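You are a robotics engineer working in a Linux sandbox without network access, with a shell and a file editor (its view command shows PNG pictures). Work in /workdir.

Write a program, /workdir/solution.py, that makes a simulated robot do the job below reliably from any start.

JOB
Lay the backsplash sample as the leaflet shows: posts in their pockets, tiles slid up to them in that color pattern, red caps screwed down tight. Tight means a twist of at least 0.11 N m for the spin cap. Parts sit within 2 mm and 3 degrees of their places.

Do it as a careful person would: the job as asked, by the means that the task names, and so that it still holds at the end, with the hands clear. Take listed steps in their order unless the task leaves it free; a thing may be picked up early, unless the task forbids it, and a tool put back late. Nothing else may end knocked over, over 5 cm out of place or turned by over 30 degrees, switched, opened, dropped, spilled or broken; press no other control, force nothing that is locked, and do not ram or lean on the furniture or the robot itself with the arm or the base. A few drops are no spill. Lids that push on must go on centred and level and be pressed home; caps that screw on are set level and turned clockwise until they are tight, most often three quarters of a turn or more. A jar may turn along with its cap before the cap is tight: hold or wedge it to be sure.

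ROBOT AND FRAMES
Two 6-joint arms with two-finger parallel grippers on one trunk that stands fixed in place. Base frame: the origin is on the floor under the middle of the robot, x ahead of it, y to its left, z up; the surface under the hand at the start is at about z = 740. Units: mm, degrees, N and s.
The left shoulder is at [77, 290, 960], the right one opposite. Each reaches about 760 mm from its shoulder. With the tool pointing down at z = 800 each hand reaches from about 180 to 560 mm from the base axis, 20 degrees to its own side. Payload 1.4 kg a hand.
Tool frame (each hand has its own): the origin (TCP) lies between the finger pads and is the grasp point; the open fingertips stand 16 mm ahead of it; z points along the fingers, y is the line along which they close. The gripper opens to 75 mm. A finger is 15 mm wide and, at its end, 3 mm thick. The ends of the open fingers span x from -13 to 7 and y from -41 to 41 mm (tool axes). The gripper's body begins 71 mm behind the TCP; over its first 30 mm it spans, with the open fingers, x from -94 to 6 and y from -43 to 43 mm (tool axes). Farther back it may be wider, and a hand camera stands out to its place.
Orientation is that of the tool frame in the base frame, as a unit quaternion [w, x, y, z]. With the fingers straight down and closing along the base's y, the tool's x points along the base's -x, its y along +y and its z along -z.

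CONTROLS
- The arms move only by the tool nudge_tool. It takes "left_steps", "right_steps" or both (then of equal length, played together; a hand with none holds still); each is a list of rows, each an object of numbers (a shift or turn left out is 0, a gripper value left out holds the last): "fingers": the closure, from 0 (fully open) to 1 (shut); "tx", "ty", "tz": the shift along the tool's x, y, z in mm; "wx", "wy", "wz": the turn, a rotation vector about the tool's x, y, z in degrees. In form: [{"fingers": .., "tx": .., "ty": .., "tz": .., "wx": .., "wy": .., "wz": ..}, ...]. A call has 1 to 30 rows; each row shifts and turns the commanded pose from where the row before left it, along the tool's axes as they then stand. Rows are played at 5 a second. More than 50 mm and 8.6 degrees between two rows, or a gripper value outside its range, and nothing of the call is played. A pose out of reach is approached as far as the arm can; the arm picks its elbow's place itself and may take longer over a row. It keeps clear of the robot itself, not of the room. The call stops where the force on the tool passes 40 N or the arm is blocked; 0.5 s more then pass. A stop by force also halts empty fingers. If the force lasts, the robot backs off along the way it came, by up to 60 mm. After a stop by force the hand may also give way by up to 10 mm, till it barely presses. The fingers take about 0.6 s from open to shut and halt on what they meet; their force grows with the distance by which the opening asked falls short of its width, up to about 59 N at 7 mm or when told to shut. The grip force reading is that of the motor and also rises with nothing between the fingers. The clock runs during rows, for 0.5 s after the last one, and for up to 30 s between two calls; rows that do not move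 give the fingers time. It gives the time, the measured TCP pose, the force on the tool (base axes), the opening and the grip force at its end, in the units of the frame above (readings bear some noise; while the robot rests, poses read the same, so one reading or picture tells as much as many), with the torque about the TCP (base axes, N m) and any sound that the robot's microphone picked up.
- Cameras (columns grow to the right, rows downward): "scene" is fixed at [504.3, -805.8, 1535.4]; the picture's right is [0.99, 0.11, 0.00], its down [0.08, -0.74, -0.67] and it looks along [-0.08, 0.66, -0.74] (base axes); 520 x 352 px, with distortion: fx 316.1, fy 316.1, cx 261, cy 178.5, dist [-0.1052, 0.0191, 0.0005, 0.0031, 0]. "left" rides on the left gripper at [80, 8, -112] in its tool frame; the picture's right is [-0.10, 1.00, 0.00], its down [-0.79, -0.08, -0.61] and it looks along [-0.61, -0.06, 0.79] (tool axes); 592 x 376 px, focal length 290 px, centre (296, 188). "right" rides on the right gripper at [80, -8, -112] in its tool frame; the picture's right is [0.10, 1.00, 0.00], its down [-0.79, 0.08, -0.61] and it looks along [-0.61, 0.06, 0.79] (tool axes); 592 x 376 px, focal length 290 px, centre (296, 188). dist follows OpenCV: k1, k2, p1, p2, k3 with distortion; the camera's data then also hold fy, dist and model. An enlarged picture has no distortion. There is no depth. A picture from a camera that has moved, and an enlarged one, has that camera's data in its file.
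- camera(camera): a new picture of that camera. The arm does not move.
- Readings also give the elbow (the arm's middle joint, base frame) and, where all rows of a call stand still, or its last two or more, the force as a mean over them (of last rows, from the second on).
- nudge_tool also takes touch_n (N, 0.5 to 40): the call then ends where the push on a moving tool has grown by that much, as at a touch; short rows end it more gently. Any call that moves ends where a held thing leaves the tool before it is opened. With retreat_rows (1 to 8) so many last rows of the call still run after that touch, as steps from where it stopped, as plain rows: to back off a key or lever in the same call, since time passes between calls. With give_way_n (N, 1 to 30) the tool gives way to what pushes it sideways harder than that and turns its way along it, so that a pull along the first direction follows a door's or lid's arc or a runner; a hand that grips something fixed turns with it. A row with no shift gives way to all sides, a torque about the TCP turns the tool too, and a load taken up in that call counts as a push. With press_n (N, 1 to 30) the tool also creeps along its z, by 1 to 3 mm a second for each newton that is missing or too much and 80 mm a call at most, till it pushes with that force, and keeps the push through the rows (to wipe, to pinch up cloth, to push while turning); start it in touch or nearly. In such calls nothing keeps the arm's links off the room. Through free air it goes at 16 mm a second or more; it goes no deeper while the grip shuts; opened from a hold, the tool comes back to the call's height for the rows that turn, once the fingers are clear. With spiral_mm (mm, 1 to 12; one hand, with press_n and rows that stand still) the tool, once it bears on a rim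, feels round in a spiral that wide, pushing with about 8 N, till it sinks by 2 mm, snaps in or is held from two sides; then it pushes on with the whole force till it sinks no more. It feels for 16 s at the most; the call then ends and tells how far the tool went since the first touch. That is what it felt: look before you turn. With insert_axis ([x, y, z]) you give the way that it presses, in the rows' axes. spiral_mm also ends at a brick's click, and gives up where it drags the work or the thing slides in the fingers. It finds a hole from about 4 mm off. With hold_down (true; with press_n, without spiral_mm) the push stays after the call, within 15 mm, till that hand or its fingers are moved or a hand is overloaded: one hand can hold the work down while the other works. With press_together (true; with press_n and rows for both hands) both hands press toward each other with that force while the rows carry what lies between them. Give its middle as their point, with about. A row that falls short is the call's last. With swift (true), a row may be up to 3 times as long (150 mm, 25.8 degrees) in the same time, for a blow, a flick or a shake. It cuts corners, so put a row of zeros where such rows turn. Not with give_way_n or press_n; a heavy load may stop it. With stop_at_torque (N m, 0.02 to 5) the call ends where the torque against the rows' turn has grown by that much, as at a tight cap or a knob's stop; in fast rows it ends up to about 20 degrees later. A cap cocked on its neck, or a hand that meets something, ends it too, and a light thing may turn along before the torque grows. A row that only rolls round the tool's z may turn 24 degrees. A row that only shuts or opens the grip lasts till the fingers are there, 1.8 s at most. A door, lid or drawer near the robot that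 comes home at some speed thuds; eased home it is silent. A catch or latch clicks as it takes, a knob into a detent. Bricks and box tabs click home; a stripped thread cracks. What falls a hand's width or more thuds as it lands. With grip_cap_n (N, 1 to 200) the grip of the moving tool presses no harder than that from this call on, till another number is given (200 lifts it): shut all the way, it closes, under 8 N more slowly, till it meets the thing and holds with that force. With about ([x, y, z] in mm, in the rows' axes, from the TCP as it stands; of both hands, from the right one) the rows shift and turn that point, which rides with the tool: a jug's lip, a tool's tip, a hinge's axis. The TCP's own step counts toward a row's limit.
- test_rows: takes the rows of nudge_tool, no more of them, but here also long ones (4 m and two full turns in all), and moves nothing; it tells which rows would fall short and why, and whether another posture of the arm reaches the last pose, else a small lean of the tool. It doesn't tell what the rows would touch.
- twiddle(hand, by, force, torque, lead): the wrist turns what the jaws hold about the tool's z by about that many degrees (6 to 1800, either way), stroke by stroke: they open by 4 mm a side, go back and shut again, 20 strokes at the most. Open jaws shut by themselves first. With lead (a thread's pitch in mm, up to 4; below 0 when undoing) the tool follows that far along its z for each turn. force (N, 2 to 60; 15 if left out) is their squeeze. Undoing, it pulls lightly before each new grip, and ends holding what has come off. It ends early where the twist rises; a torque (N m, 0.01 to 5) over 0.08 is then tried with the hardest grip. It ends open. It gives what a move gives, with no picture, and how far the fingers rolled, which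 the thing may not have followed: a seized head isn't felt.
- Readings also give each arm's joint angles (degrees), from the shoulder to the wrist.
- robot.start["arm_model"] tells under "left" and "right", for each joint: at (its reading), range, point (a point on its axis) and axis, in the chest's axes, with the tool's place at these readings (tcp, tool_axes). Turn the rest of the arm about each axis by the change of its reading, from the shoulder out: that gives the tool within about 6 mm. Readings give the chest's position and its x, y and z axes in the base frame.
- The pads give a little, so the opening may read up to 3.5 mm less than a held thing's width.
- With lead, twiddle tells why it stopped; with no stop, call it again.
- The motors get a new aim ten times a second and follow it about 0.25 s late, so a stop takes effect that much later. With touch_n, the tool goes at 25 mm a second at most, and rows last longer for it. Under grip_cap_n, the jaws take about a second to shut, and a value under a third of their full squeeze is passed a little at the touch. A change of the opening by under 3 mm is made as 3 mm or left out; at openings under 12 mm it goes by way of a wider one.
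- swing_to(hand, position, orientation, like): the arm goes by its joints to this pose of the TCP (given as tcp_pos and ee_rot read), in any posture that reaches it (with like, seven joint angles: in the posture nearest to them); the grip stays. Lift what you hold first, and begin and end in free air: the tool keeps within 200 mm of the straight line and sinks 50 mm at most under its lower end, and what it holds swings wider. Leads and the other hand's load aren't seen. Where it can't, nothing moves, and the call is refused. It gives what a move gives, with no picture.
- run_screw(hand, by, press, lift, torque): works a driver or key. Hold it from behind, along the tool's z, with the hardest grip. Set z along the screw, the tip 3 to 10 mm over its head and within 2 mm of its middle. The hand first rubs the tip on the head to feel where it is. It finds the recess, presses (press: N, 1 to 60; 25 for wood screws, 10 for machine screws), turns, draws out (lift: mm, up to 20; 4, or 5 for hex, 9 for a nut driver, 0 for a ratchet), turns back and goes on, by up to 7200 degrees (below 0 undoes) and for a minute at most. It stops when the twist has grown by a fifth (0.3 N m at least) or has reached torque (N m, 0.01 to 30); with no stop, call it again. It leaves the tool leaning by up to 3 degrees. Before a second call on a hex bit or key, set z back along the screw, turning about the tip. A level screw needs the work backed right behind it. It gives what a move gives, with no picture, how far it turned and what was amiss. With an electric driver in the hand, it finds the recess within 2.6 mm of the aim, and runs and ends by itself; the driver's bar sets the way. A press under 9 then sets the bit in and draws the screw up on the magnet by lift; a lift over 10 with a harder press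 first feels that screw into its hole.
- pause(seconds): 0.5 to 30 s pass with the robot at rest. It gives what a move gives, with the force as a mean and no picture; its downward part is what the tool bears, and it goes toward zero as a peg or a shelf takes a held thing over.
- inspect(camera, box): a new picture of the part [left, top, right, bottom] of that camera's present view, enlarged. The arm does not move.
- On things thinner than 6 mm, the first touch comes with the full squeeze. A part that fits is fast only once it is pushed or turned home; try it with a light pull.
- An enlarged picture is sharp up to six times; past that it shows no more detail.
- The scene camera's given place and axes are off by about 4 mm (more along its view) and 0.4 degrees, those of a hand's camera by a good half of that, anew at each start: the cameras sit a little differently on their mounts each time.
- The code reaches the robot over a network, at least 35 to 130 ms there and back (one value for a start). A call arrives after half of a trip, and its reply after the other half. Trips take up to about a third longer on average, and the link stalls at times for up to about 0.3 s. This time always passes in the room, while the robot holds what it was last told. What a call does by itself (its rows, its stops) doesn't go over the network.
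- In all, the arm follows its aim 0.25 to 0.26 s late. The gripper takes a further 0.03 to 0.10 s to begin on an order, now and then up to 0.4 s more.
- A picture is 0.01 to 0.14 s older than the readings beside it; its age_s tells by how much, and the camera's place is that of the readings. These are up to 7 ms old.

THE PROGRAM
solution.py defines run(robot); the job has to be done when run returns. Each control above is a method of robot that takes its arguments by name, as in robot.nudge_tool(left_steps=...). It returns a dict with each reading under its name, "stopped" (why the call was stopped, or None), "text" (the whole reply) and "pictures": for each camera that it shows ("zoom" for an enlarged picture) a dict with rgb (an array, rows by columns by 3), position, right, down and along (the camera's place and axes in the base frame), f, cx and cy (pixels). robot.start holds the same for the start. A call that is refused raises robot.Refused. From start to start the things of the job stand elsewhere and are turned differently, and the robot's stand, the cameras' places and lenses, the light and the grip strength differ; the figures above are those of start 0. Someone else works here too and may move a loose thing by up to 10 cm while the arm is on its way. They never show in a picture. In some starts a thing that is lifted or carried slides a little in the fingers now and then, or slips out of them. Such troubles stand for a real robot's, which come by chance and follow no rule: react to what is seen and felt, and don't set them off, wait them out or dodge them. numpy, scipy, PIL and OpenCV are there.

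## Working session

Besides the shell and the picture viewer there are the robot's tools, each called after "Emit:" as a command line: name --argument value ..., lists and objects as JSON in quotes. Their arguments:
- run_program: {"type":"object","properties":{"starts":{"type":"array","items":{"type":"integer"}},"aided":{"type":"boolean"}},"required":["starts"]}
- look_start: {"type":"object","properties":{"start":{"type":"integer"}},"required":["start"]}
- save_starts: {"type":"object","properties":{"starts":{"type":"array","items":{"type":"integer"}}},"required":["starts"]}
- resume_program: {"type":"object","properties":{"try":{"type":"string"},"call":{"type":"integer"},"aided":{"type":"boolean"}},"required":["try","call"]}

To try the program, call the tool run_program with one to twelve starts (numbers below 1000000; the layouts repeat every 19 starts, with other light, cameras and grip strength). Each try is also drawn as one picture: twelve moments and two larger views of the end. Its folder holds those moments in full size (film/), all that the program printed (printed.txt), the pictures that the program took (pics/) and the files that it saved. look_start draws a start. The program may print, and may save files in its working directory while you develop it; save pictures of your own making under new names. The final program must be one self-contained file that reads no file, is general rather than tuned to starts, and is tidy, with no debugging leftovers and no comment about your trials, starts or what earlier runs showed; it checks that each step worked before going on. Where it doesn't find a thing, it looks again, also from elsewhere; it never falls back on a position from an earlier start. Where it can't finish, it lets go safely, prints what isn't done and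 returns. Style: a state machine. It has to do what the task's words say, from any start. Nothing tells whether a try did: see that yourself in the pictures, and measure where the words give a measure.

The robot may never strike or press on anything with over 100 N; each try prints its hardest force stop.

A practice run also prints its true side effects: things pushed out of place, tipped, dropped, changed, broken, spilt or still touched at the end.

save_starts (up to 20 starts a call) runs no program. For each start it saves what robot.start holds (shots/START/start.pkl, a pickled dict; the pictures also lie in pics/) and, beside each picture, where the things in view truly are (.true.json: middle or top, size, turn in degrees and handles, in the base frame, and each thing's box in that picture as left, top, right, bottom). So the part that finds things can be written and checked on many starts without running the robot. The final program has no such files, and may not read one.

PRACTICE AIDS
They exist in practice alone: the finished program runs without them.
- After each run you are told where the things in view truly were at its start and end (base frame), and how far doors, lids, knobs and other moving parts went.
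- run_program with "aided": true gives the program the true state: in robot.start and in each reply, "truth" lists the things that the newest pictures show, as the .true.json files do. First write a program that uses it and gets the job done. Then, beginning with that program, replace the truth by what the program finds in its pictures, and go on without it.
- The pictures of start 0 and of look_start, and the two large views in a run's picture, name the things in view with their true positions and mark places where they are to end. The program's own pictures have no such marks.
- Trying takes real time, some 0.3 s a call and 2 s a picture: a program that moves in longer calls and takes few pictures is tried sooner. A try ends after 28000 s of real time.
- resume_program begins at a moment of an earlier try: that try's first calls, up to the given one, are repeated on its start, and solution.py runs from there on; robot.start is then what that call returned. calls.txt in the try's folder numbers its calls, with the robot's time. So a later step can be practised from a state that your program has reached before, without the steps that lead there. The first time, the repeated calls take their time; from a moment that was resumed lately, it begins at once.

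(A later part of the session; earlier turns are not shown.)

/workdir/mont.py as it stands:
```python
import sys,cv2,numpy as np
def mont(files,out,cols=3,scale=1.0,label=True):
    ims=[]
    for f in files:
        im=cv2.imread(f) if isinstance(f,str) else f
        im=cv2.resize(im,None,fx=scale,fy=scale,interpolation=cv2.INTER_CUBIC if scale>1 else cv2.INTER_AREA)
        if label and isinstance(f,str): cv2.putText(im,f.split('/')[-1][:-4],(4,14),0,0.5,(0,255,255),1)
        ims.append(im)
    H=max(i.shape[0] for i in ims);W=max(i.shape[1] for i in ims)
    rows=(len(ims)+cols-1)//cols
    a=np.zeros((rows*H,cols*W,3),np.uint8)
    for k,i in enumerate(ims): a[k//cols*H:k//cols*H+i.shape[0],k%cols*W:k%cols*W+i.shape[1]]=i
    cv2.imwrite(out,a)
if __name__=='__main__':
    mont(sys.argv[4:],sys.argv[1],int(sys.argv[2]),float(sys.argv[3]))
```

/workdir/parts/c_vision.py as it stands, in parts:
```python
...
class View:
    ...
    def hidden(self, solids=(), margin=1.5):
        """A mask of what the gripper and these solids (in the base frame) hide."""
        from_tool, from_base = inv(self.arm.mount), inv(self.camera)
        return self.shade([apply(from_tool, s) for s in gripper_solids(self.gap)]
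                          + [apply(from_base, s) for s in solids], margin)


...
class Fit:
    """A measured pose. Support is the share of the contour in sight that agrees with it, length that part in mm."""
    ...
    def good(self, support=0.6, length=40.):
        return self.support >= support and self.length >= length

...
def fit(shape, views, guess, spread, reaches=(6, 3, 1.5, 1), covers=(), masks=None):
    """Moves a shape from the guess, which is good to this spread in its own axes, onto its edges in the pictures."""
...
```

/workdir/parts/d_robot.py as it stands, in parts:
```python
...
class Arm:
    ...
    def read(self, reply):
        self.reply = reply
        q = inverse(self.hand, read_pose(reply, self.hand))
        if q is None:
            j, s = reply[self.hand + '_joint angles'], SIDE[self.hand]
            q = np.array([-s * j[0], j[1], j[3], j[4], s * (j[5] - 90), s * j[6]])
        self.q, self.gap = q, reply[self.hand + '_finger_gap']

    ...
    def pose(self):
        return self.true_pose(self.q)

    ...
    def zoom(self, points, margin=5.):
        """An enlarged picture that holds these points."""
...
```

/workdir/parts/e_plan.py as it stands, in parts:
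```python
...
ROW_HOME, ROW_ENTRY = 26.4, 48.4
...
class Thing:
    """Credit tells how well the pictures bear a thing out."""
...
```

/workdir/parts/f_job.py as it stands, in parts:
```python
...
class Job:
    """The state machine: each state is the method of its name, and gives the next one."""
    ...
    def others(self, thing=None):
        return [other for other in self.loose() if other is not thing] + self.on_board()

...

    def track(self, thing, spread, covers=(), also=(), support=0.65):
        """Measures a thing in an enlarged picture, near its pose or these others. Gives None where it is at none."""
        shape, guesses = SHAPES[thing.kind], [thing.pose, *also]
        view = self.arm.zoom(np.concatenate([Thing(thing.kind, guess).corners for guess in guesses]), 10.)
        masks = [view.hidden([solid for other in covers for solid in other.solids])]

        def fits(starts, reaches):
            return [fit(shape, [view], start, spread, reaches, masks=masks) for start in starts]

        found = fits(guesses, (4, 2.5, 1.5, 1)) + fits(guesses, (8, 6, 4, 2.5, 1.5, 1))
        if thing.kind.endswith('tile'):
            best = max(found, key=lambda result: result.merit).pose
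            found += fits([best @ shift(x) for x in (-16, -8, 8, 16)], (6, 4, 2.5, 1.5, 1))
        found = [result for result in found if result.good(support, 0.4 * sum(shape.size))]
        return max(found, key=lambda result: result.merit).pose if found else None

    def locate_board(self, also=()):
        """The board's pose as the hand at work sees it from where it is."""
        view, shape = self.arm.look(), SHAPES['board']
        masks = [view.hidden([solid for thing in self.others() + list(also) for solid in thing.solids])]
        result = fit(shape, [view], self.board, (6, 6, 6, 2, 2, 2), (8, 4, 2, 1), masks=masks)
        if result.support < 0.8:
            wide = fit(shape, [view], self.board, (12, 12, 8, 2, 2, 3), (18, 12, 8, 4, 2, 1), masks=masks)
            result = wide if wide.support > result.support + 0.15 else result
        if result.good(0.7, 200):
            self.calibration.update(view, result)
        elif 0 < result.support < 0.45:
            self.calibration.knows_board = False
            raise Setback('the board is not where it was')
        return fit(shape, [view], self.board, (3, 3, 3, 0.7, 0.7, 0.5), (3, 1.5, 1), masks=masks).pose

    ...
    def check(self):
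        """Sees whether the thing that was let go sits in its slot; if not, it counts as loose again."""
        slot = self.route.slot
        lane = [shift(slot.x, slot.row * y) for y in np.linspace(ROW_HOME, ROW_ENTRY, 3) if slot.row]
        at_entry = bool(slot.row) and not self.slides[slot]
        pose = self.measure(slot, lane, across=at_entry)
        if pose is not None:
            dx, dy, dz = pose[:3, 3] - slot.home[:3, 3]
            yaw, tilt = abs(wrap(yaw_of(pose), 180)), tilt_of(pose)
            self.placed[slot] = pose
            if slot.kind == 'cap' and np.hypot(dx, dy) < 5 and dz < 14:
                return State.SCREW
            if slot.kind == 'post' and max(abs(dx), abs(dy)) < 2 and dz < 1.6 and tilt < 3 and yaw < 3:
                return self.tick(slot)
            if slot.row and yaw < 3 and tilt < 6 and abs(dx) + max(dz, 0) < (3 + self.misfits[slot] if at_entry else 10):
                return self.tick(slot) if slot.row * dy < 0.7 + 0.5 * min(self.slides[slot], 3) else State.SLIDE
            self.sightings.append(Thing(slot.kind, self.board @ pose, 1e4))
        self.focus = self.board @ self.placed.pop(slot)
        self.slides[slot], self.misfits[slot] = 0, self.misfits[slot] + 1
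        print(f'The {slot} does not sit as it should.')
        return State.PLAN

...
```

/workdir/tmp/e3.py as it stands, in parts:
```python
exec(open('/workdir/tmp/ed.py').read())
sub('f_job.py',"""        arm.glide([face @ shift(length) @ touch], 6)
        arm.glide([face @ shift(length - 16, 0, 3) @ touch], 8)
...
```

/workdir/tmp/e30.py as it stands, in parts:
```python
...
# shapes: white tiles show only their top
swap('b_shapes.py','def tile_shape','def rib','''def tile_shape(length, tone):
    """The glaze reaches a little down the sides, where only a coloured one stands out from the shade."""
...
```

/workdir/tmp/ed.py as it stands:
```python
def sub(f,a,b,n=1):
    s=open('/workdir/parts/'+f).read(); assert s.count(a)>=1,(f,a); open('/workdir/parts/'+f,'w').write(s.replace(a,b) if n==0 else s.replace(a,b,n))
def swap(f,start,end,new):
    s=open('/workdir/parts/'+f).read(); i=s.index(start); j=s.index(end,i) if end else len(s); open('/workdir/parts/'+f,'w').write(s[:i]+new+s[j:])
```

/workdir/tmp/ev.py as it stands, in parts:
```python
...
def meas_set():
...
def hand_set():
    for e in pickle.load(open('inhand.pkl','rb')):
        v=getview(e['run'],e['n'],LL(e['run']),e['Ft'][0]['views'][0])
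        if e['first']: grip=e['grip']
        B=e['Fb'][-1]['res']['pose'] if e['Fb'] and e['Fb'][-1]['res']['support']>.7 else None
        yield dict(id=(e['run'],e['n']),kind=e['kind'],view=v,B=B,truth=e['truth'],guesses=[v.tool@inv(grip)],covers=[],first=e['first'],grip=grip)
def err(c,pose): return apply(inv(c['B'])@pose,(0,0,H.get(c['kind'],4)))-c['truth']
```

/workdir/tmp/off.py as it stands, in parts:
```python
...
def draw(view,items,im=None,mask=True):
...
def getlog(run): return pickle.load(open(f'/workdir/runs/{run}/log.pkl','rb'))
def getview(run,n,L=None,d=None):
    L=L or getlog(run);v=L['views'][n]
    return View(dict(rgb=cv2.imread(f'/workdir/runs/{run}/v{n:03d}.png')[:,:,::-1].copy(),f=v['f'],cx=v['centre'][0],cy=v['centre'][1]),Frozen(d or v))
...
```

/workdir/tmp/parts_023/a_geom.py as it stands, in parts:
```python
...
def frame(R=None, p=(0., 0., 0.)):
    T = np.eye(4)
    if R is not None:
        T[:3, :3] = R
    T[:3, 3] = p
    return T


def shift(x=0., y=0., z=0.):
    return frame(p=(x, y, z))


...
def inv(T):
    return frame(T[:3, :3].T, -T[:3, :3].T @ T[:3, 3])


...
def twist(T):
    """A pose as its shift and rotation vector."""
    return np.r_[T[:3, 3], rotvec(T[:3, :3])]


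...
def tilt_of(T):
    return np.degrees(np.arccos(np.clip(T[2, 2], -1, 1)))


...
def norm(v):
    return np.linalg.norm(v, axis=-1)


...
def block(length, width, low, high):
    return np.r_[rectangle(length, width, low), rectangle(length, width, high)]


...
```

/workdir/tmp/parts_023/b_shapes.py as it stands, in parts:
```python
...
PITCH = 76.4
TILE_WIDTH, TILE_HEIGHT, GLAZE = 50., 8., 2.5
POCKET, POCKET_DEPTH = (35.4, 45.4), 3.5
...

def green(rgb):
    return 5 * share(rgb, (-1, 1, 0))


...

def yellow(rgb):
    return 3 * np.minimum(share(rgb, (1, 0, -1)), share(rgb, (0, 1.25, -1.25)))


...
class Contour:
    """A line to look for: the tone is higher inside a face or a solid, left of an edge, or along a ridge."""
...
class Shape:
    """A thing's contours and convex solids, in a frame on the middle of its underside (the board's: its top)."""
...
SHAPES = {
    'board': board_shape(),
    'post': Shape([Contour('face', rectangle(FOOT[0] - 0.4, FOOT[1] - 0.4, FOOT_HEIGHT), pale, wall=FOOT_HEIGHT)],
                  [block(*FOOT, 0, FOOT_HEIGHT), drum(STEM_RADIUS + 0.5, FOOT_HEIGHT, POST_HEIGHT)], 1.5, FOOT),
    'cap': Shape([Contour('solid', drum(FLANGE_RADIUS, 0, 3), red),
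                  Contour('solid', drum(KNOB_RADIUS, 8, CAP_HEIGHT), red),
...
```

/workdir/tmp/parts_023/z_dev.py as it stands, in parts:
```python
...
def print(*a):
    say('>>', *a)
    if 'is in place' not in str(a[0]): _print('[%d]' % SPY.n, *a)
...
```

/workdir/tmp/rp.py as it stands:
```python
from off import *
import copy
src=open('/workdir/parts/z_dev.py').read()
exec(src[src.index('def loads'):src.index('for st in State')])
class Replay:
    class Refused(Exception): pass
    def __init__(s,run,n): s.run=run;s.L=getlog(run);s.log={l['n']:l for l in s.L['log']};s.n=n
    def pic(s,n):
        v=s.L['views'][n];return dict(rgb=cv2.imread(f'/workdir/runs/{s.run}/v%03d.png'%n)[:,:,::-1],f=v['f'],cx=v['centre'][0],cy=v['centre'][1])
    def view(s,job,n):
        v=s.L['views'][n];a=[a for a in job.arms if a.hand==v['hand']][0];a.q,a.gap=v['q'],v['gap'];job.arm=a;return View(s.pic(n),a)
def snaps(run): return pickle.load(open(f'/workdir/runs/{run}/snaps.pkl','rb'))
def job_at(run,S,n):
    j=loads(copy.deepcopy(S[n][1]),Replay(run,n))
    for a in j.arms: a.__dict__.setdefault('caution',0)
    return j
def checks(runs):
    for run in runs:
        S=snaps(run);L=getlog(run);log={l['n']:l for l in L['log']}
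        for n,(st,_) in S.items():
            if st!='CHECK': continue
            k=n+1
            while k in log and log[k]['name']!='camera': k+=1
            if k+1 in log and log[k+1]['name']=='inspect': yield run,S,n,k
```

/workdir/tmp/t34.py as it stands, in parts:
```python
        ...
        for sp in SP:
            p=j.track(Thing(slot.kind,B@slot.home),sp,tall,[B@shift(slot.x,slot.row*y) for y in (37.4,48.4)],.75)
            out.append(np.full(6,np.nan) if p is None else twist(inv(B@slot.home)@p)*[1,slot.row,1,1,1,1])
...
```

View /workdir/tmp/m.png

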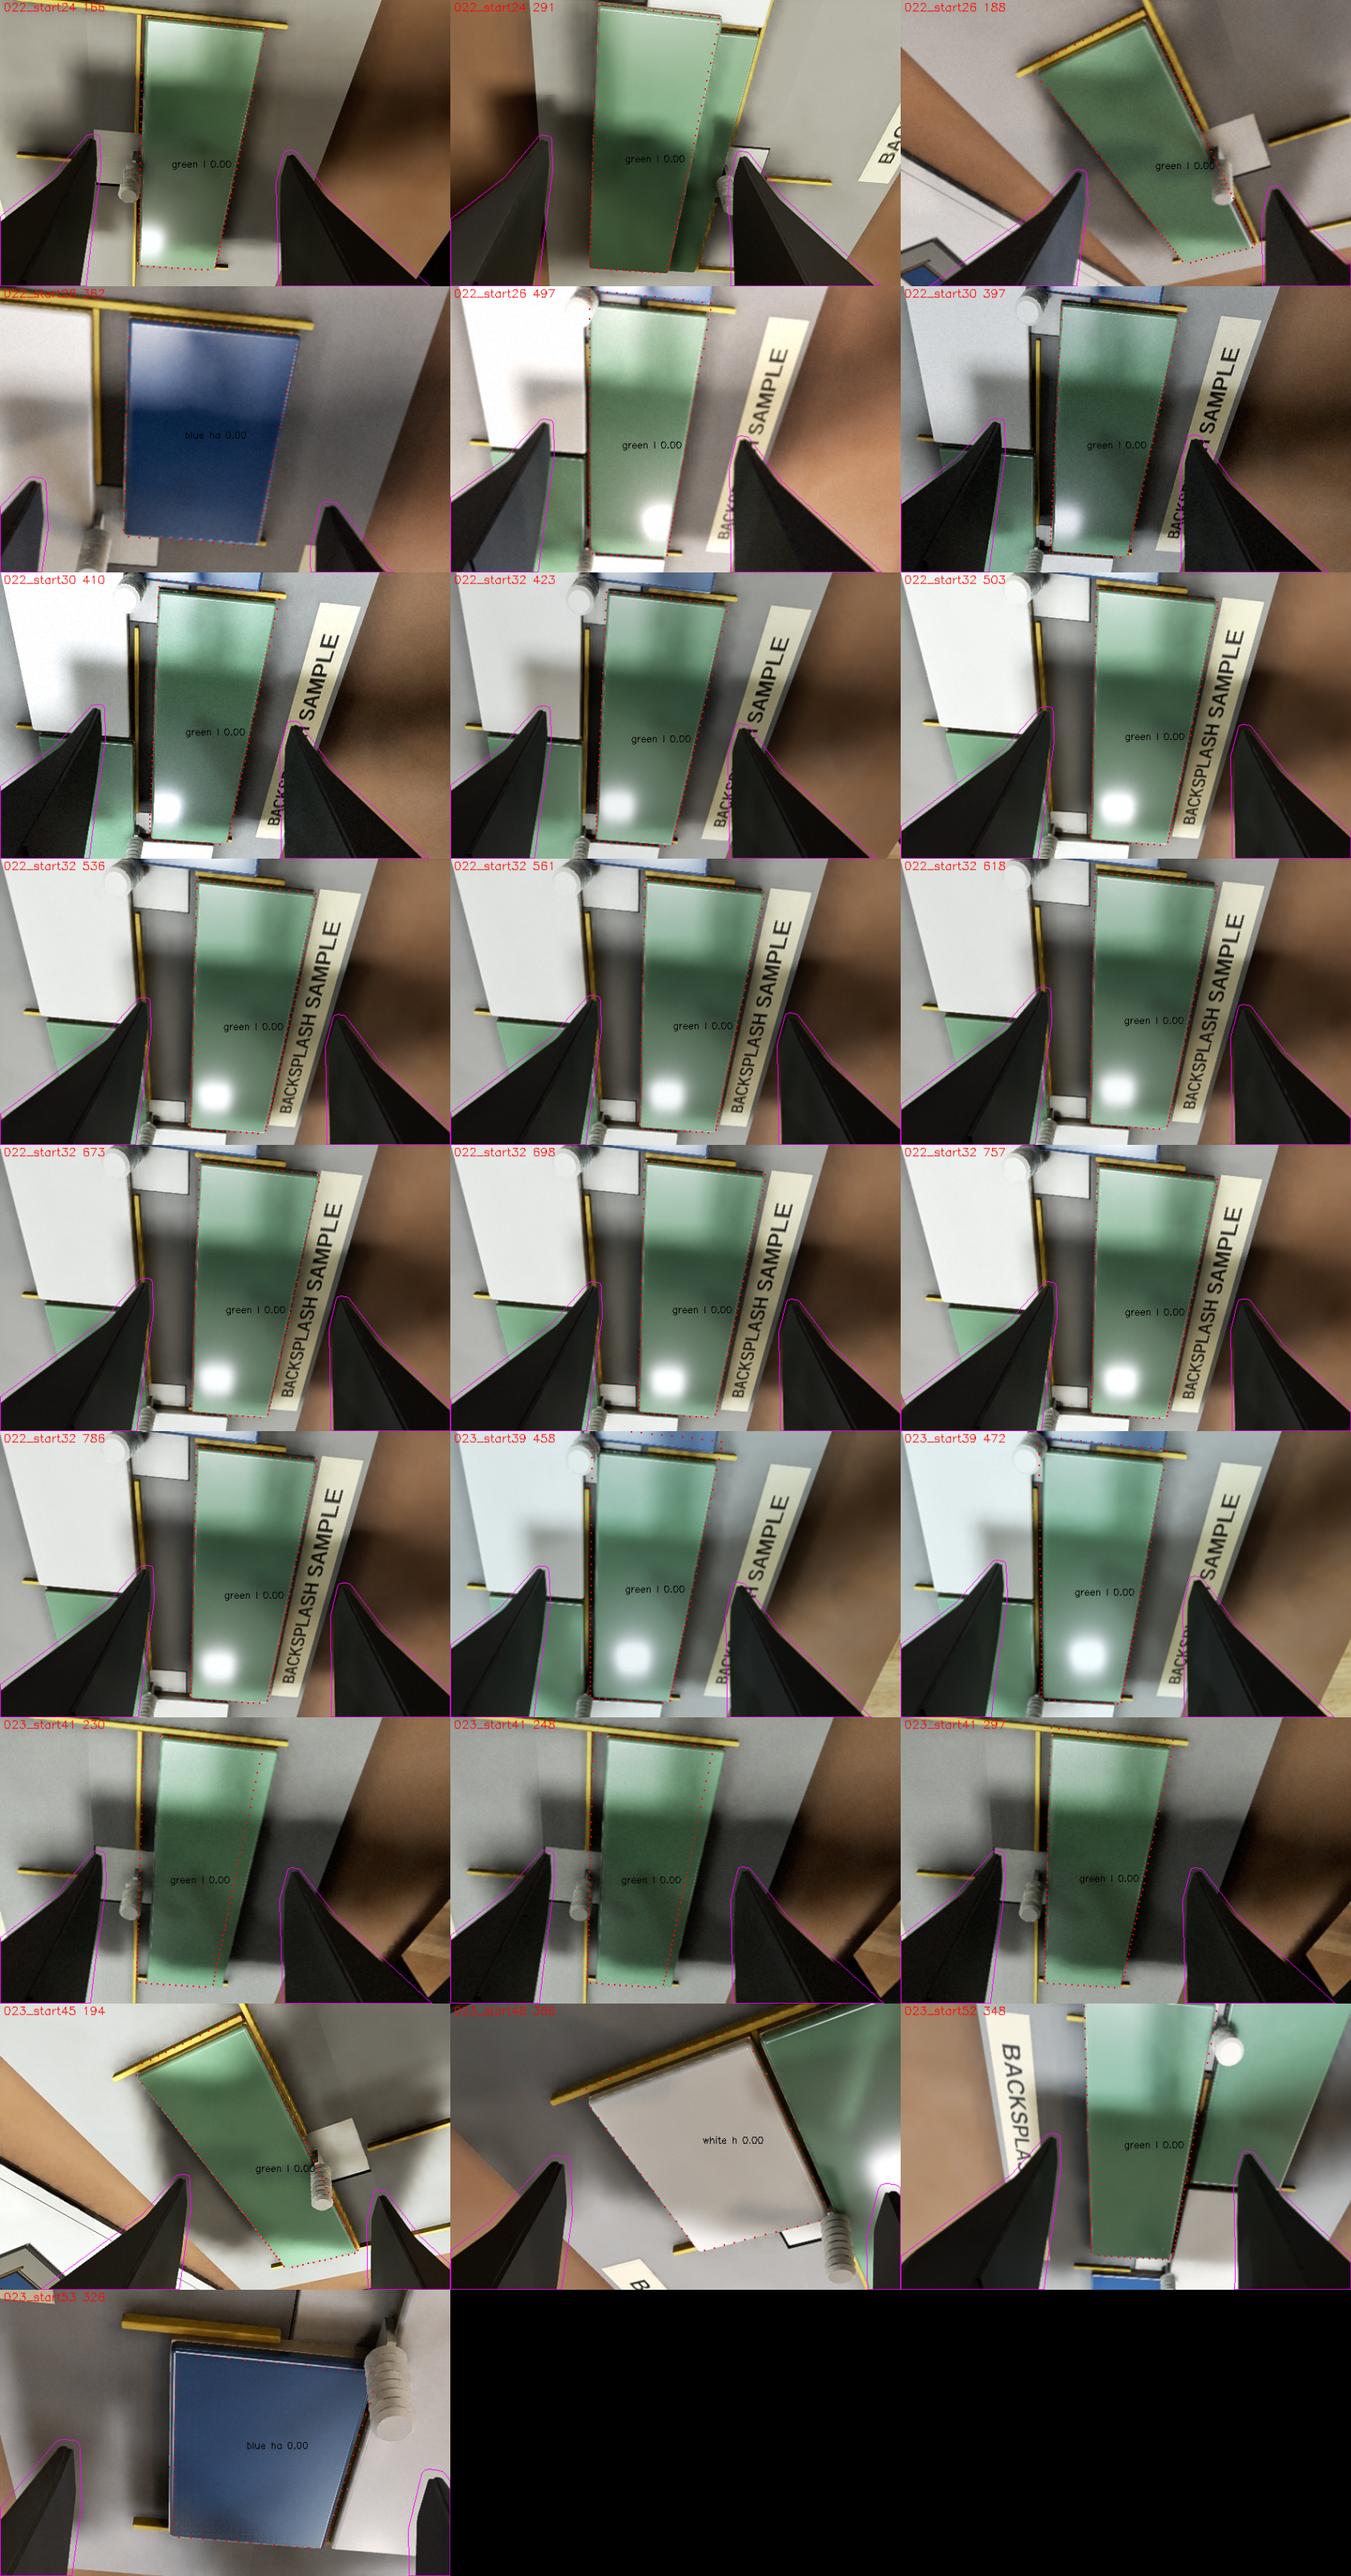

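```bash
cd /workdir/tmp; cat > t36.py <<'EOF'
from ev import *
import off
sets=[c for c in meas_set() if c['kind'][:4] in('gree','blue') and abs(c['truth'][2]-4)<.5]
hs=[c for c in hand_set() if c['kind'][:4] in('gree','blue') and c['B'] is not None]
W={'gree':((-1,1,0),5),'blue':((-1,0,1),2)}
def mk(kind,mix,low):
    w,g=W[kind[:4]];w=np.float32(w)
    def tone(rgb):
        s=rgb.sum(-1);return g*(rgb@w)/((1-mix)*s+mix*s.mean(-1,keepdims=True)+24)
    L=SHAPES[kind].size[0]
    return Shape([Contour('solid',block(L-.5,49.5,8-low,7.7),tone)],SHAPES[kind].solids,3.,SHAPES[kind].size)
for mix,low in [(0,2.5),(.5,2.5),(1,2.5),(.5,1.2),(1,1.2),(1,.4),(.7,.4)]:
    res={};r2={}
    for c in sets:
        true=c['B']@frame(None,c['truth']-(0,0,4));v=c['view']
        r=fit(mk(c['kind'],mix,low),[v],true@shift(1,-1),(3,5,2,3,3,3),(4,2.5,1.5,1),masks=[v.hidden(c['covers'])])
        res.setdefault(c['kind'],[]).append(np.r_[twist(inv(true)@r.pose)[:5],r.support])
    for c in hs:
        v=c['view'];r=fit(mk(c['kind'],mix,low),[v],c['guesses'][0],(4,2,3,.6,3,1.5),(6,4,2.5,1.5,1));r2.setdefault(c['kind'],[]).append(np.r_[err(c,r.pose),r.support])
    print(mix,low)
    for k,a in sorted(res.items()): a=np.array(a);b=np.array(r2[k]);print('  ',k[:7],len(a),'rms',np.sqrt((a[:,:5]**2).mean(0)),'z %.1f'%a[:,2].mean(),'s %.2f %.2f'%(a[:,5].mean(),np.percentile(a[:,5],5)),'| hand',len(b),np.sqrt((b[:,:3]**2).mean(0)),'z %.1f s %.2f %.2f'%(b[:,2].mean(),b[:,3].mean(),np.percentile(b[:,3],5)))
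EOF
time python3 t36.py
```

```text
0 2.5
   blue ha 41 rms [0.77 1.07 1.36 0.85 1.61] z -1.0 s 0.94 0.88 | hand 41 [1.82 1.13 2.22] z -1.9 s 0.95 0.76
   green l 107 rms [1.32 0.87 1.71 0.67 0.67] z 0.8 s 0.92 0.77 | hand 171 [1.8  0.93 1.57] z -0.4 s 0.87 0.72
0.5 2.5
   blue ha 41 rms [0.72 0.97 1.16 0.75 1.47] z -1.0 s 0.96 0.88 | hand 41 [1.56 1.08 2.  ] z -1.7 s 0.97 0.92
   green l 107 rms [1.11 0.81 0.96 0.53 0.39] z 0.2 s 0.95 0.87 | hand 171 [1.73 0.88 1.47] z -0.5 s 0.90 0.71
1 2.5
   blue ha 41 rms [0.64 0.89 1.25 0.61 1.27] z -1.0 s 0.97 0.89 | hand 41 [1.06 0.96 1.61] z -1.4 s 0.98 0.92
   green l 107 rms [1.03 0.79 0.76 0.41 0.21] z -0.4 s 0.98 0.94 | hand 171 [1.83 0.85 1.46] z -0.5 s 0.92 0.71
0.5 1.2
   blue ha 41 rms [0.66 0.92 1.04 0.89 1.14] z -0.8 s 0.96 0.85 | hand 41 [1.23 1.06 1.91] z -1.5 s 0.96 0.89
   green l 107 rms [1.21 0.79 0.93 0.73 0.34] z 0.4 s 0.96 0.88 | hand 171 [1.76 0.88 1.45] z -0.4 s 0.90 0.71
1 1.2
   blue ha 41 rms [0.69 0.84 1.17 0.69 0.98] z -0.9 s 0.97 0.90 | hand 41 [0.74 0.98 1.5 ] z -1.2 s 0.97 0.93
   green l 107 rms [1.01 0.73 0.59 0.61 0.2 ] z -0.2 s 0.98 0.95 | hand 171 [1.85 0.85 1.43] z -0.4 s 0.92 0.72
1 0.4
   blue ha 41 rms [0.72 0.88 1.14 0.84 0.82] z -0.8 s 0.97 0.88 | hand 41 [0.74 0.99 1.45] z -1.2 s 0.99 0.94
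   green l 107 rms [1.24 0.82 0.61 0.83 0.21] z -0.1 s 0.98 0.94 | hand 171 [1.91 0.85 1.43] z -0.4 s 0.92 0.73
0.7 0.4
   blue ha 41 rms [0.7  0.92 1.01 0.93 0.89] z -0.7 s 0.97 0.84 | hand 41 [1.07 1.04 1.82] z -1.4 s 0.98 0.93
   green l 107 rms [1.37 0.85 0.78 0.88 0.25] z 0.3 s 0.97 0.90 | hand 171 [1.84 0.86 1.42] z -0.4 s 0.91 0.72
real	0m29.082s
user	0m27.100s
sys	0m1.159s
```

```bash
cd /workdir/tmp; cat > t37.py <<'EOF'
from rp import *
import off
W={'gree':((-1,1,0),5),'blue':((-1,0,1),2)}
def mk(kind,mix,low,floor=-9):
    w,g=W[kind[:4]];w=np.float32(w)
    def tone(rgb):
        s=rgb.sum(-1);t=g*(rgb@w)/((1-mix)*s+mix*s.mean(-1,keepdims=True)+24)
        return np.maximum(t,floor) if floor>-5 else t if floor<-8 else np.where(t>0,t,.4*g*(rgb@w)/(s+24))
    L=SHAPES[kind].size[0]
    return Shape([Contour('solid',block(L-.5,49.5,8-low,7.7),tone)],SHAPES[kind].solids,3.,SHAPES[kind].size)
cases={'zoom':[],'far':[]}
for run in sorted(os.listdir('/workdir/runs')):
    if run[:3] not in ('022','023'): continue
    L=getlog(run)
    for f in L['fits']:
        if f['kind'] and f['kind'][:4] in W and f['res']['support']>.7 and f['spread'][2]>=4 and f['spread'][3]<3:
            cases['zoom' if f['views'][0]['f']>291 else 'far'].append((run,f,getview(run,f['views'][0]['n'],L,f['views'][0])))
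cases['far']=cases['far'][::3]
V=[(0,2.5,-9),(1,1.2,-9),(1,1.2,-.1),(1,1.2,-6),(1,1.8,-6)]
for name,cs in cases.items():
    R=[[fit(mk(f['kind'],*v),[view],f['guess'],f['spread'],f['reaches']) for run,f,view in cs] for v in V]
    for k in W:
        I=[i for i,c in enumerate(cs) if c[1]['kind'][:4]==k];print(name,k,len(I))
        for v,r in zip(V,R):
            s=np.array([r[i].support for i in I]);d=np.array([twist(inv(R[0][i].pose)@r[i].pose) for i in I]);t=np.array([tilt_of(r[i].pose) for i in I]);z=np.array([r[i].pose[2,3] for i in I])
            print('   ',v,'s %.2f p5 %.2f min %.2f'%(s.mean(),np.percentile(s,5),s.min()),'d',d.mean(0)[:3],np.sqrt((d**2).mean(0))[:3],'tilt %.2f'%t.mean(),'z %.1f %.1f'%(z.mean(),z.std()))
EOF
time python3 t37.py
```

```text
zoom gree 66
    (0, 2.5, -9) s 0.92 p5 0.78 min 0.77 d [0. 0. 0.] [0. 0. 0.] tilt 0.92 z 754.4 1.9
    (1, 1.2, -9) s 0.98 p5 0.90 min 0.79 d [ 0.17  0.02 -0.94] [0.78 0.12 1.15] tilt 0.59 z 753.4 1.5
    (1, 1.2, -0.1) s 0.98 p5 0.88 min 0.82 d [ 0.27 -0.   -1.32] [1.12 0.15 1.44] tilt 0.63 z 753.0 1.7
    (1, 1.2, -6) s 0.98 p5 0.87 min 0.81 d [ 0.37 -0.   -1.41] [1.04 0.15 1.52] tilt 0.63 z 752.9 1.7
    (1, 1.8, -6) s 0.97 p5 0.87 min 0.82 d [ 0.48 -0.01 -1.44] [1.12 0.15 1.55] tilt 0.62 z 752.9 1.7
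zoom blue 18
    (0, 2.5, -9) s 0.95 p5 0.83 min 0.81 d [0. 0. 0.] [0. 0. 0.] tilt 2.05 z 754.1 1.5
    (1, 1.2, -9) s 0.95 p5 0.80 min 0.79 d [-0.54 -0.    0.4 ] [1.07 0.07 0.55] tilt 0.95 z 754.5 1.7
    (1, 1.2, -0.1) s 1.00 p5 0.99 min 0.99 d [-0.03 -0.01 -0.79] [0.86 0.13 1.39] tilt 1.18 z 753.3 1.1
    (1, 1.2, -6) s 0.99 p5 0.99 min 0.99 d [ 0.03 -0.01 -0.79] [0.82 0.13 1.39] tilt 1.12 z 753.3 1.1
    (1, 1.8, -6) s 0.99 p5 0.97 min 0.97 d [ 0.19 -0.01 -0.84] [0.83 0.13 1.42] tilt 1.22 z 753.2 1.1
far gree 54
    (0, 2.5, -9) s 0.96 p5 0.82 min 0.79 d [0. 0. 0.] [0. 0. 0.] tilt 1.09 z 755.5 2.8
    (1, 1.2, -9) s 0.98 p5 0.93 min 0.79 d [ 0.54 -0.27 -1.55] [3.1  1.47 2.35] tilt 0.70 z 754.0 1.8
    (1, 1.2, -0.1) s 0.98 p5 0.93 min 0.79 d [ 0.61 -1.02 -2.96] [4.03 2.25 3.68] tilt 0.74 z 752.6 2.3
    (1, 1.2, -6) s 0.97 p5 0.92 min 0.78 d [ 0.47 -1.16 -3.29] [4.18 2.35 3.92] tilt 0.82 z 752.2 2.5
    (1, 1.8, -6) s 0.97 p5 0.91 min 0.79 d [ 0.47 -1.61 -3.75] [4.67 2.88 4.41] tilt 0.95 z 751.8 2.7
far blue 32
    (0, 2.5, -9) s 0.95 p5 0.88 min 0.79 d [0. 0. 0.] [0. 0. 0.] tilt 1.24 z 750.5 3.2
    (1, 1.2, -9) s 0.99 p5 0.97 min 0.87 d [0.61 0.69 1.74] [2.24 1.65 2.68] tilt 0.89 z 752.3 1.8
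    (1, 1.2, -0.1) s 0.99 p5 0.98 min 0.81 d [-0.01 -0.55 -1.32] [2.37 1.11 2.37] tilt 1.07 z 749.2 2.9
    (1, 1.2, -6) s 0.99 p5 0.98 min 0.88 d [-0.18 -0.88 -2.04] [2.52 1.29 2.8 ] tilt 1.20 z 748.5 3.1
    (1, 1.8, -6) s 0.99 p5 0.97 min 0.94 d [-0.4  -1.31 -2.76] [2.97 1.69 3.43] tilt 1.31 z 747.8 3.4
real	0m8.955s
user	0m8.489s
sys	0m0.507s
```

```bash
cd /workdir; cat > tmp/e4.py <<'EOF'
exec(open('/workdir/tmp/ed.py').read())
swap('b_shapes.py',"def green(","def yellow(",'''def tint(rgb, weights):
    """A colour's strength against the mean brightness of its row of pixels, so that a dark gap counts for little."""
    strength = rgb @ np.float32(weights) / (rgb.sum(-1).mean(-1, keepdims=True) + 24)
    return np.maximum(strength, 0.65 * strength)


def green(rgb):
    return tint(rgb, (-5, 5, 0))


def blue(rgb):
    return tint(rgb, (-2, 0, 2))


''')
sub('b_shapes.py','TILE_WIDTH, TILE_HEIGHT, GLAZE = 50., 8., 2.5','TILE_WIDTH, TILE_HEIGHT, GLAZE = 50., 8., 1.2')
swap('f_job.py','    def track(','    def locate_board(','''    def track(self, thing, spread, covers=(), also=(), support=0.65):
        """Measures a thing in an enlarged picture, near its pose or these others. Gives None where it is at none."""
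        shape, guesses = SHAPES[thing.kind], [thing.pose, *also]
        view = self.arm.zoom(np.concatenate([Thing(thing.kind, guess).corners for guess in guesses]), 10.)
        masks = [view.hidden([solid for other in covers for solid in other.solids])]

        def best_of(starts):
            fits = [(start, fit(shape, [view], start, spread, reaches, masks=masks))
                    for start in starts for reaches in ((4, 2.5, 1.5, 1), (8, 6, 4, 2.5, 1.5, 1))]
            return max(fits, key=lambda pair: pair[1].merit)

        guess, result = best_of(guesses)
        if thing.kind.endswith('tile'):  # Its long sides fit as well where it has slid lengthwise.
            slid = best_of([guess @ shift(x) for x in (-18, -9, 9, 18)])[1]
            result = slid if slid.merit > 1.06 * result.merit else result
        return result.pose if result.good(support, 0.4 * sum(shape.size)) else None

''')
sub('f_job.py','np.linspace(ROW_HOME, ROW_ENTRY, 3)','np.linspace(ROW_HOME, ROW_ENTRY, 4)')
EOF
python3 tmp/e4.py; cd tmp; sed -i 's/for y in (37.4,48.4)/for y in (33.7,41.1,48.4)/; s/^SP=.*/SP=[(3,5,2,3,3,3),(3,5,1,1,1,2)]/' t34.py; time python3 t34.py
```

```text
green long tile 26
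   (3, 5, 2, 3, 3, 3) none 0 x sd 2.54 max 13.1 y 0.04 sd 0.70 [-1.   -0.55  1.47  1.55  1.85] z max 3.7
   (3, 5, 1, 1, 1, 2) none 0 x sd 2.51 max 13.0 y 0.02 sd 0.71 [-1.02 -0.56  1.48  1.49  1.84] z max 2.7
white long tile 15
   (3, 5, 2, 3, 3, 3) none 0 x sd 0.34 max 0.8 y 0.10 sd 0.64 [-0.65 -0.48  0.95  1.03  1.68] z max 0.8
   (3, 5, 1, 1, 1, 2) none 0 x sd 0.35 max 0.8 y 0.10 sd 0.65 [-0.65 -0.53  0.96  1.04  1.69] z max 0.7
blue half tile 12
   (3, 5, 2, 3, 3, 3) none 0 x sd 0.60 max 1.0 y -0.01 sd 0.75 [-0.61 -0.57  0.85  1.22  1.64] z max 1.7
   (3, 5, 1, 1, 1, 2) none 0 x sd 0.73 max 1.5 y -0.03 sd 0.74 [-0.63 -0.56  0.78  1.15  1.64] z max 1.6
white half tile 13
   (3, 5, 2, 3, 3, 3) none 0 x sd 0.38 max 0.7 y -0.40 sd 0.20 [-0.71 -0.65 -0.2  -0.17 -0.06] z max 1.2
   (3, 5, 1, 1, 1, 2) none 0 x sd 0.34 max 0.6 y -0.43 sd 0.19 [-0.69 -0.69 -0.25 -0.2  -0.06] z max 1.0
real	1m8.971s
user	1m7.255s
sys	0m0.652s
```

```bash
cd /workdir/tmp; cat > t38.py <<'EOF'
from ev import *
j=Job.__new__(Job)
class A: pass
j.arm=A();res={}
for c in hand_set():
    v=c['view'];j.arm.zoom=lambda *a:v
    sp=(4,2,3,.6,3,1.5) if c['kind'].endswith('tile') else (4,4,4,4,4,4)
    p=j.track(Thing(c['kind'],c['guesses'][0]),sp)
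    if p is None: print('none',c['id'],c['kind']);continue
    if c['B'] is None: continue
    e=err(c,p);res.setdefault(c['kind'],[]).append(e)
    if norm(e)>5: print('off',c['id'],c['kind'],e,twist(inv(c['guesses'][0])@p))
for k,a in sorted(res.items()): a=np.array(a);print(k,len(a),np.sqrt((a**2).mean(0)),a.mean(0))
EOF
time python3 t38.py
```

```text
off ('017_start10', 51) post [7.04 8.79 6.3 ] [-7.04 -6.17  8.46 -0.29  2.51  7.58]
off ('017_start10', 423) green long tile [12.22  0.12 -0.31] [-12.18  -0.91  -1.34   0.06  -0.16   0.05]
off ('017_start10', 433) green long tile [12.43  0.39  0.02] [-11.91  -0.05   1.01  -0.32  -1.99  -0.19]
off ('017_start10', 439) green long tile [13.82  1.09 -0.45] [-12.45  -0.16   1.2   -0.25  -2.29  -0.28]
off ('017_start10', 445) green long tile [12.27  0.16 -0.64] [-12.06  -0.     1.02  -0.31  -2.12  -0.18]
off ('017_start10', 451) green long tile [13.84  1.15 -0.05] [-12.42  -0.06   1.16  -0.23  -2.24  -0.24]
off ('017_start10', 457) green long tile [12.61  0.62 -0.84] [-11.95  -0.06   0.95  -0.28  -2.07  -0.2 ]
off ('017_start17', 27) post [ 6.74 -1.4   0.6 ] [-0.3  -2.41  1.5  -1.77 -2.93  0.67]
off ('017_start17', 58) post [ 5.21 -3.24  2.61] [-0.86 -0.11  0.8  -0.62 -0.18  0.04]
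off ('017_start17', 222) white long tile [ 5.1  -1.38 -0.86] [-2.47 -1.03 -0.18 -0.15 -0.68  0.5 ]
off ('017_start4', 27) post [-5.64 -1.91  4.44] [-3.2  -1.5   3.39 -2.96 -1.8  -0.44]
off ('017_start4', 75) post [-8.63 -2.18  1.2 ] [-2.15  0.34  0.94  0.55 -0.75 -0.18]
off ('017_start4', 102) green long tile [4.23 2.62 0.73] [ 0.59 -0.19 -0.85  0.   -0.57  0.  ]
off ('017_start9', 24) post [ 5.82 -1.24  1.36] [ 0.45  0.51  0.18 -0.21 -0.   -0.2 ]
off ('017_start9', 56) post [3.78 2.79 5.03] [ 1.4  -0.05  2.43 -0.19 -0.6   0.63]
off ('022_start26', 32) post [-1.37 -5.17 -0.1 ] [ 1.11  1.38  0.36 -0.37  0.    0.9 ]
off ('022_start26', 154) green long tile [-6.18 -0.81 -1.4 ] [10.34  0.43 -3.26 -0.2   0.03  0.  ]
off ('022_start26', 162) green long tile [-6.   -0.75 -1.34] [10.1   0.47 -3.35 -0.09 -0.12  0.04]
off ('022_start26', 199) green long tile [-4.63 -0.91 -1.99] [10.07  3.62 -5.45 -0.28  1.05  0.12]
off ('022_start26', 206) green long tile [-5.21 -0.39 -2.34] [10.26  3.69 -5.51 -0.37  0.96  0.15]
off ('022_start27', 58) post [-3.6   4.36  0.33] [-0.5   0.95  1.02 -0.78  0.5   0.05]
off ('022_start27', 164) white long tile [26.11  0.97  1.89] [-23.55  -1.26   0.12  -0.05   1.07   0.71]
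off ('022_start30', 128) white long tile [ 7.37 -3.68 -0.87] [ 5.92  0.86 -0.01 -0.07  0.95 -0.27]
off ('022_start32', 82) post [-9.31 -6.6   7.65] [-4.19 -7.66  8.08 -5.03 -4.06 -2.57]
off ('023_start41', 34) post [-0.89 -4.72  2.02] [-0.48 -0.21 -0.92  0.38 -1.07 -0.11]
off ('023_start45', 45) post [-0.46 -4.24  3.7 ] [ 0.34  0.47 -0.47  1.51 -1.3  -3.05]
off ('023_start45', 270) white long tile [ 7.09 -0.18  0.65] [-6.47  0.03  0.77  0.01 -0.34  0.07]
off ('023_start45', 276) white long tile [ 8.88 -0.19  0.96] [-8.22 -0.05  1.1  -0.05 -1.1  -0.04]
off ('023_start45', 558) cap [-54.92 -81.12   0.86] [ 0.52  0.61  0.11 -0.41 -1.72  0.6 ]
off ('023_start47', 33) post [ 5.31 -0.21  0.16] [ 0.17 -1.68 -0.58 -0.64 -0.32  2.33]
off ('023_start47', 73) post [5.24 2.23 1.71] [0.37 0.28 0.63 0.08 0.53 0.72]
off ('023_start47', 118) green long tile [-6.06  1.44  0.76] [ 4.3   0.11 -0.01  0.08  0.09 -0.16]
off ('023_start47', 125) green long tile [14.53 -0.14 -0.59] [-15.91   0.11  -0.21  -0.01  -0.39  -0.26]
off ('023_start47', 132) green long tile [10.87 -0.31 -0.07] [-11.62   0.04  -0.39  -0.05  -0.38  -0.25]
off ('023_start47', 137) green long tile [ 8.74 -0.96  0.16] [-9.51  0.04 -0.31 -0.01 -0.07 -0.28]
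off ('023_start47', 339) white half tile [6.42 0.28 1.24] [-4.21  0.66 -1.8   0.76  3.73  1.15]
off ('023_start47', 347) white half tile [6.85 0.74 1.7 ] [-4.12  0.65 -1.83  0.81  3.65  1.14]
off ('023_start47', 389) white half tile [7.91 0.43 1.16] [-5.13  0.35 -2.32  0.61  6.05  0.32]
off ('023_start47', 394) white half tile [17.37  0.1   1.69] [-13.96  -0.51   0.18   0.17  -0.47  -2.17]
off ('023_start47', 479) green long tile [-7.38 -1.54  0.53] [ 9.37  0.19 -1.54  0.03  1.02 -0.15]
off ('023_start48', 94) post [2.06 9.32 4.  ] [-0.88 -5.68  4.88 -1.56 -1.09 -1.04]
off ('023_start48', 187) green long tile [-12.09   0.31  -0.05] [-13.74  -1.06  -0.97  -0.18   0.41  -0.82]
off ('023_start48', 191) green long tile [-12.29   0.29   0.64] [-13.93  -1.    -0.92  -0.1    0.37  -0.78]
off ('023_start48', 396) green long tile [11.5   0.36 -0.11] [-10.36  -1.47  -1.79   0.1   -0.25   0.36]
off ('023_start48', 403) green long tile [13.07  0.83  0.17] [-10.88  -1.47  -1.62   0.23  -0.67   0.36]
off ('023_start52', 311) green long tile [ 9.63  0.8  -0.44] [-0.18 -0.81  1.43 -0.05  1.12  0.61]
off ('023_start52', 317) green long tile [ 7.26  0.8  -0.88] [-0.1  -0.84  1.05 -0.14  1.41  0.51]
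off ('023_start52', 321) green long tile [ 7.07  0.5  -0.89] [-0.12 -0.93  1.07 -0.17  1.41  0.47]
off ('023_start52', 363) green long tile [-6.3   0.03 -1.84] [-5.82 -2.18 -2.07  0.1   0.97  0.09]
off ('023_start52', 368) green long tile [-6.5   0.33 -1.71] [-5.62 -2.   -2.25  0.1   0.89  0.08]
none ('023_start53', 427) cap
none ('023_start53', 432) cap
none ('023_start53', 437) cap
off ('023_start55', 341) white half tile [ 0.74 -1.99 11.05] [ 0.91  0.24  5.21  0.12 -8.63  0.3 ]
off ('023_start55', 347) white half tile [-0.12 -2.39  6.67] [ 2.05  0.78  1.52  0.53 -2.78  0.81]
off ('023_start55', 352) white half tile [ 1.08 -0.92  5.69] [1.17 0.18 0.09 0.15 0.54 0.2 ]
off ('023_start55', 356) white half tile [ 0.78 -1.1   5.61] [1.2  0.24 0.18 0.18 0.38 0.23]
off ('023_start55', 362) white half tile [ 3.19 -0.56  6.18] [-0.18  0.41  0.74  0.33 -0.45  0.47]
blue half tile 41 [1.38 0.98 1.73] [ 0.48  0.2  -1.45]
cap 43 [ 8.4  12.39  0.87] [-1.16 -2.02  0.43]
green long tile 171 [4.01 0.84 0.99] [ 0.75  0.29 -0.44]
post 127 [2.28 1.87 2.06] [-0.24 -0.14  1.74]
white half tile 60 [3.04 0.8  2.27] [1.16 0.06 0.37]
white long tile 129 [3.   0.88 0.76] [ 0.46 -0.16 -0.1 ]
real	0m42.975s
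user	0m42.710s
sys	0m0.180s
```

```bash
cd /workdir/tmp; cat > t39.py <<'EOF'
from ev import *
j=Job.__new__(Job)
class A: pass
j.arm=A();out=[]
ids=[('023_start48',187),('023_start48',396),('023_start47',125),('023_start52',311),('022_start26',154),('023_start47',394),('023_start55',341),('022_start27',164),('023_start45',276)]
for c in hand_set():
    if c['id'] not in ids: continue
    v=c['view'];j.arm.zoom=lambda *a:v
    p=j.track(Thing(c['kind'],c['guesses'][0]),(4,2,3,.6,3,1.5))
    out.append(draw(v,[(c['kind'],Fit(p,0,0,0))]));cv2.putText(out[-1],str(c['id']),(4,14),0,.5,(0,0,255),1)
mont(out,'m.png',3,.9)
EOF
python3 t39.py
```

```text
(no output)
```

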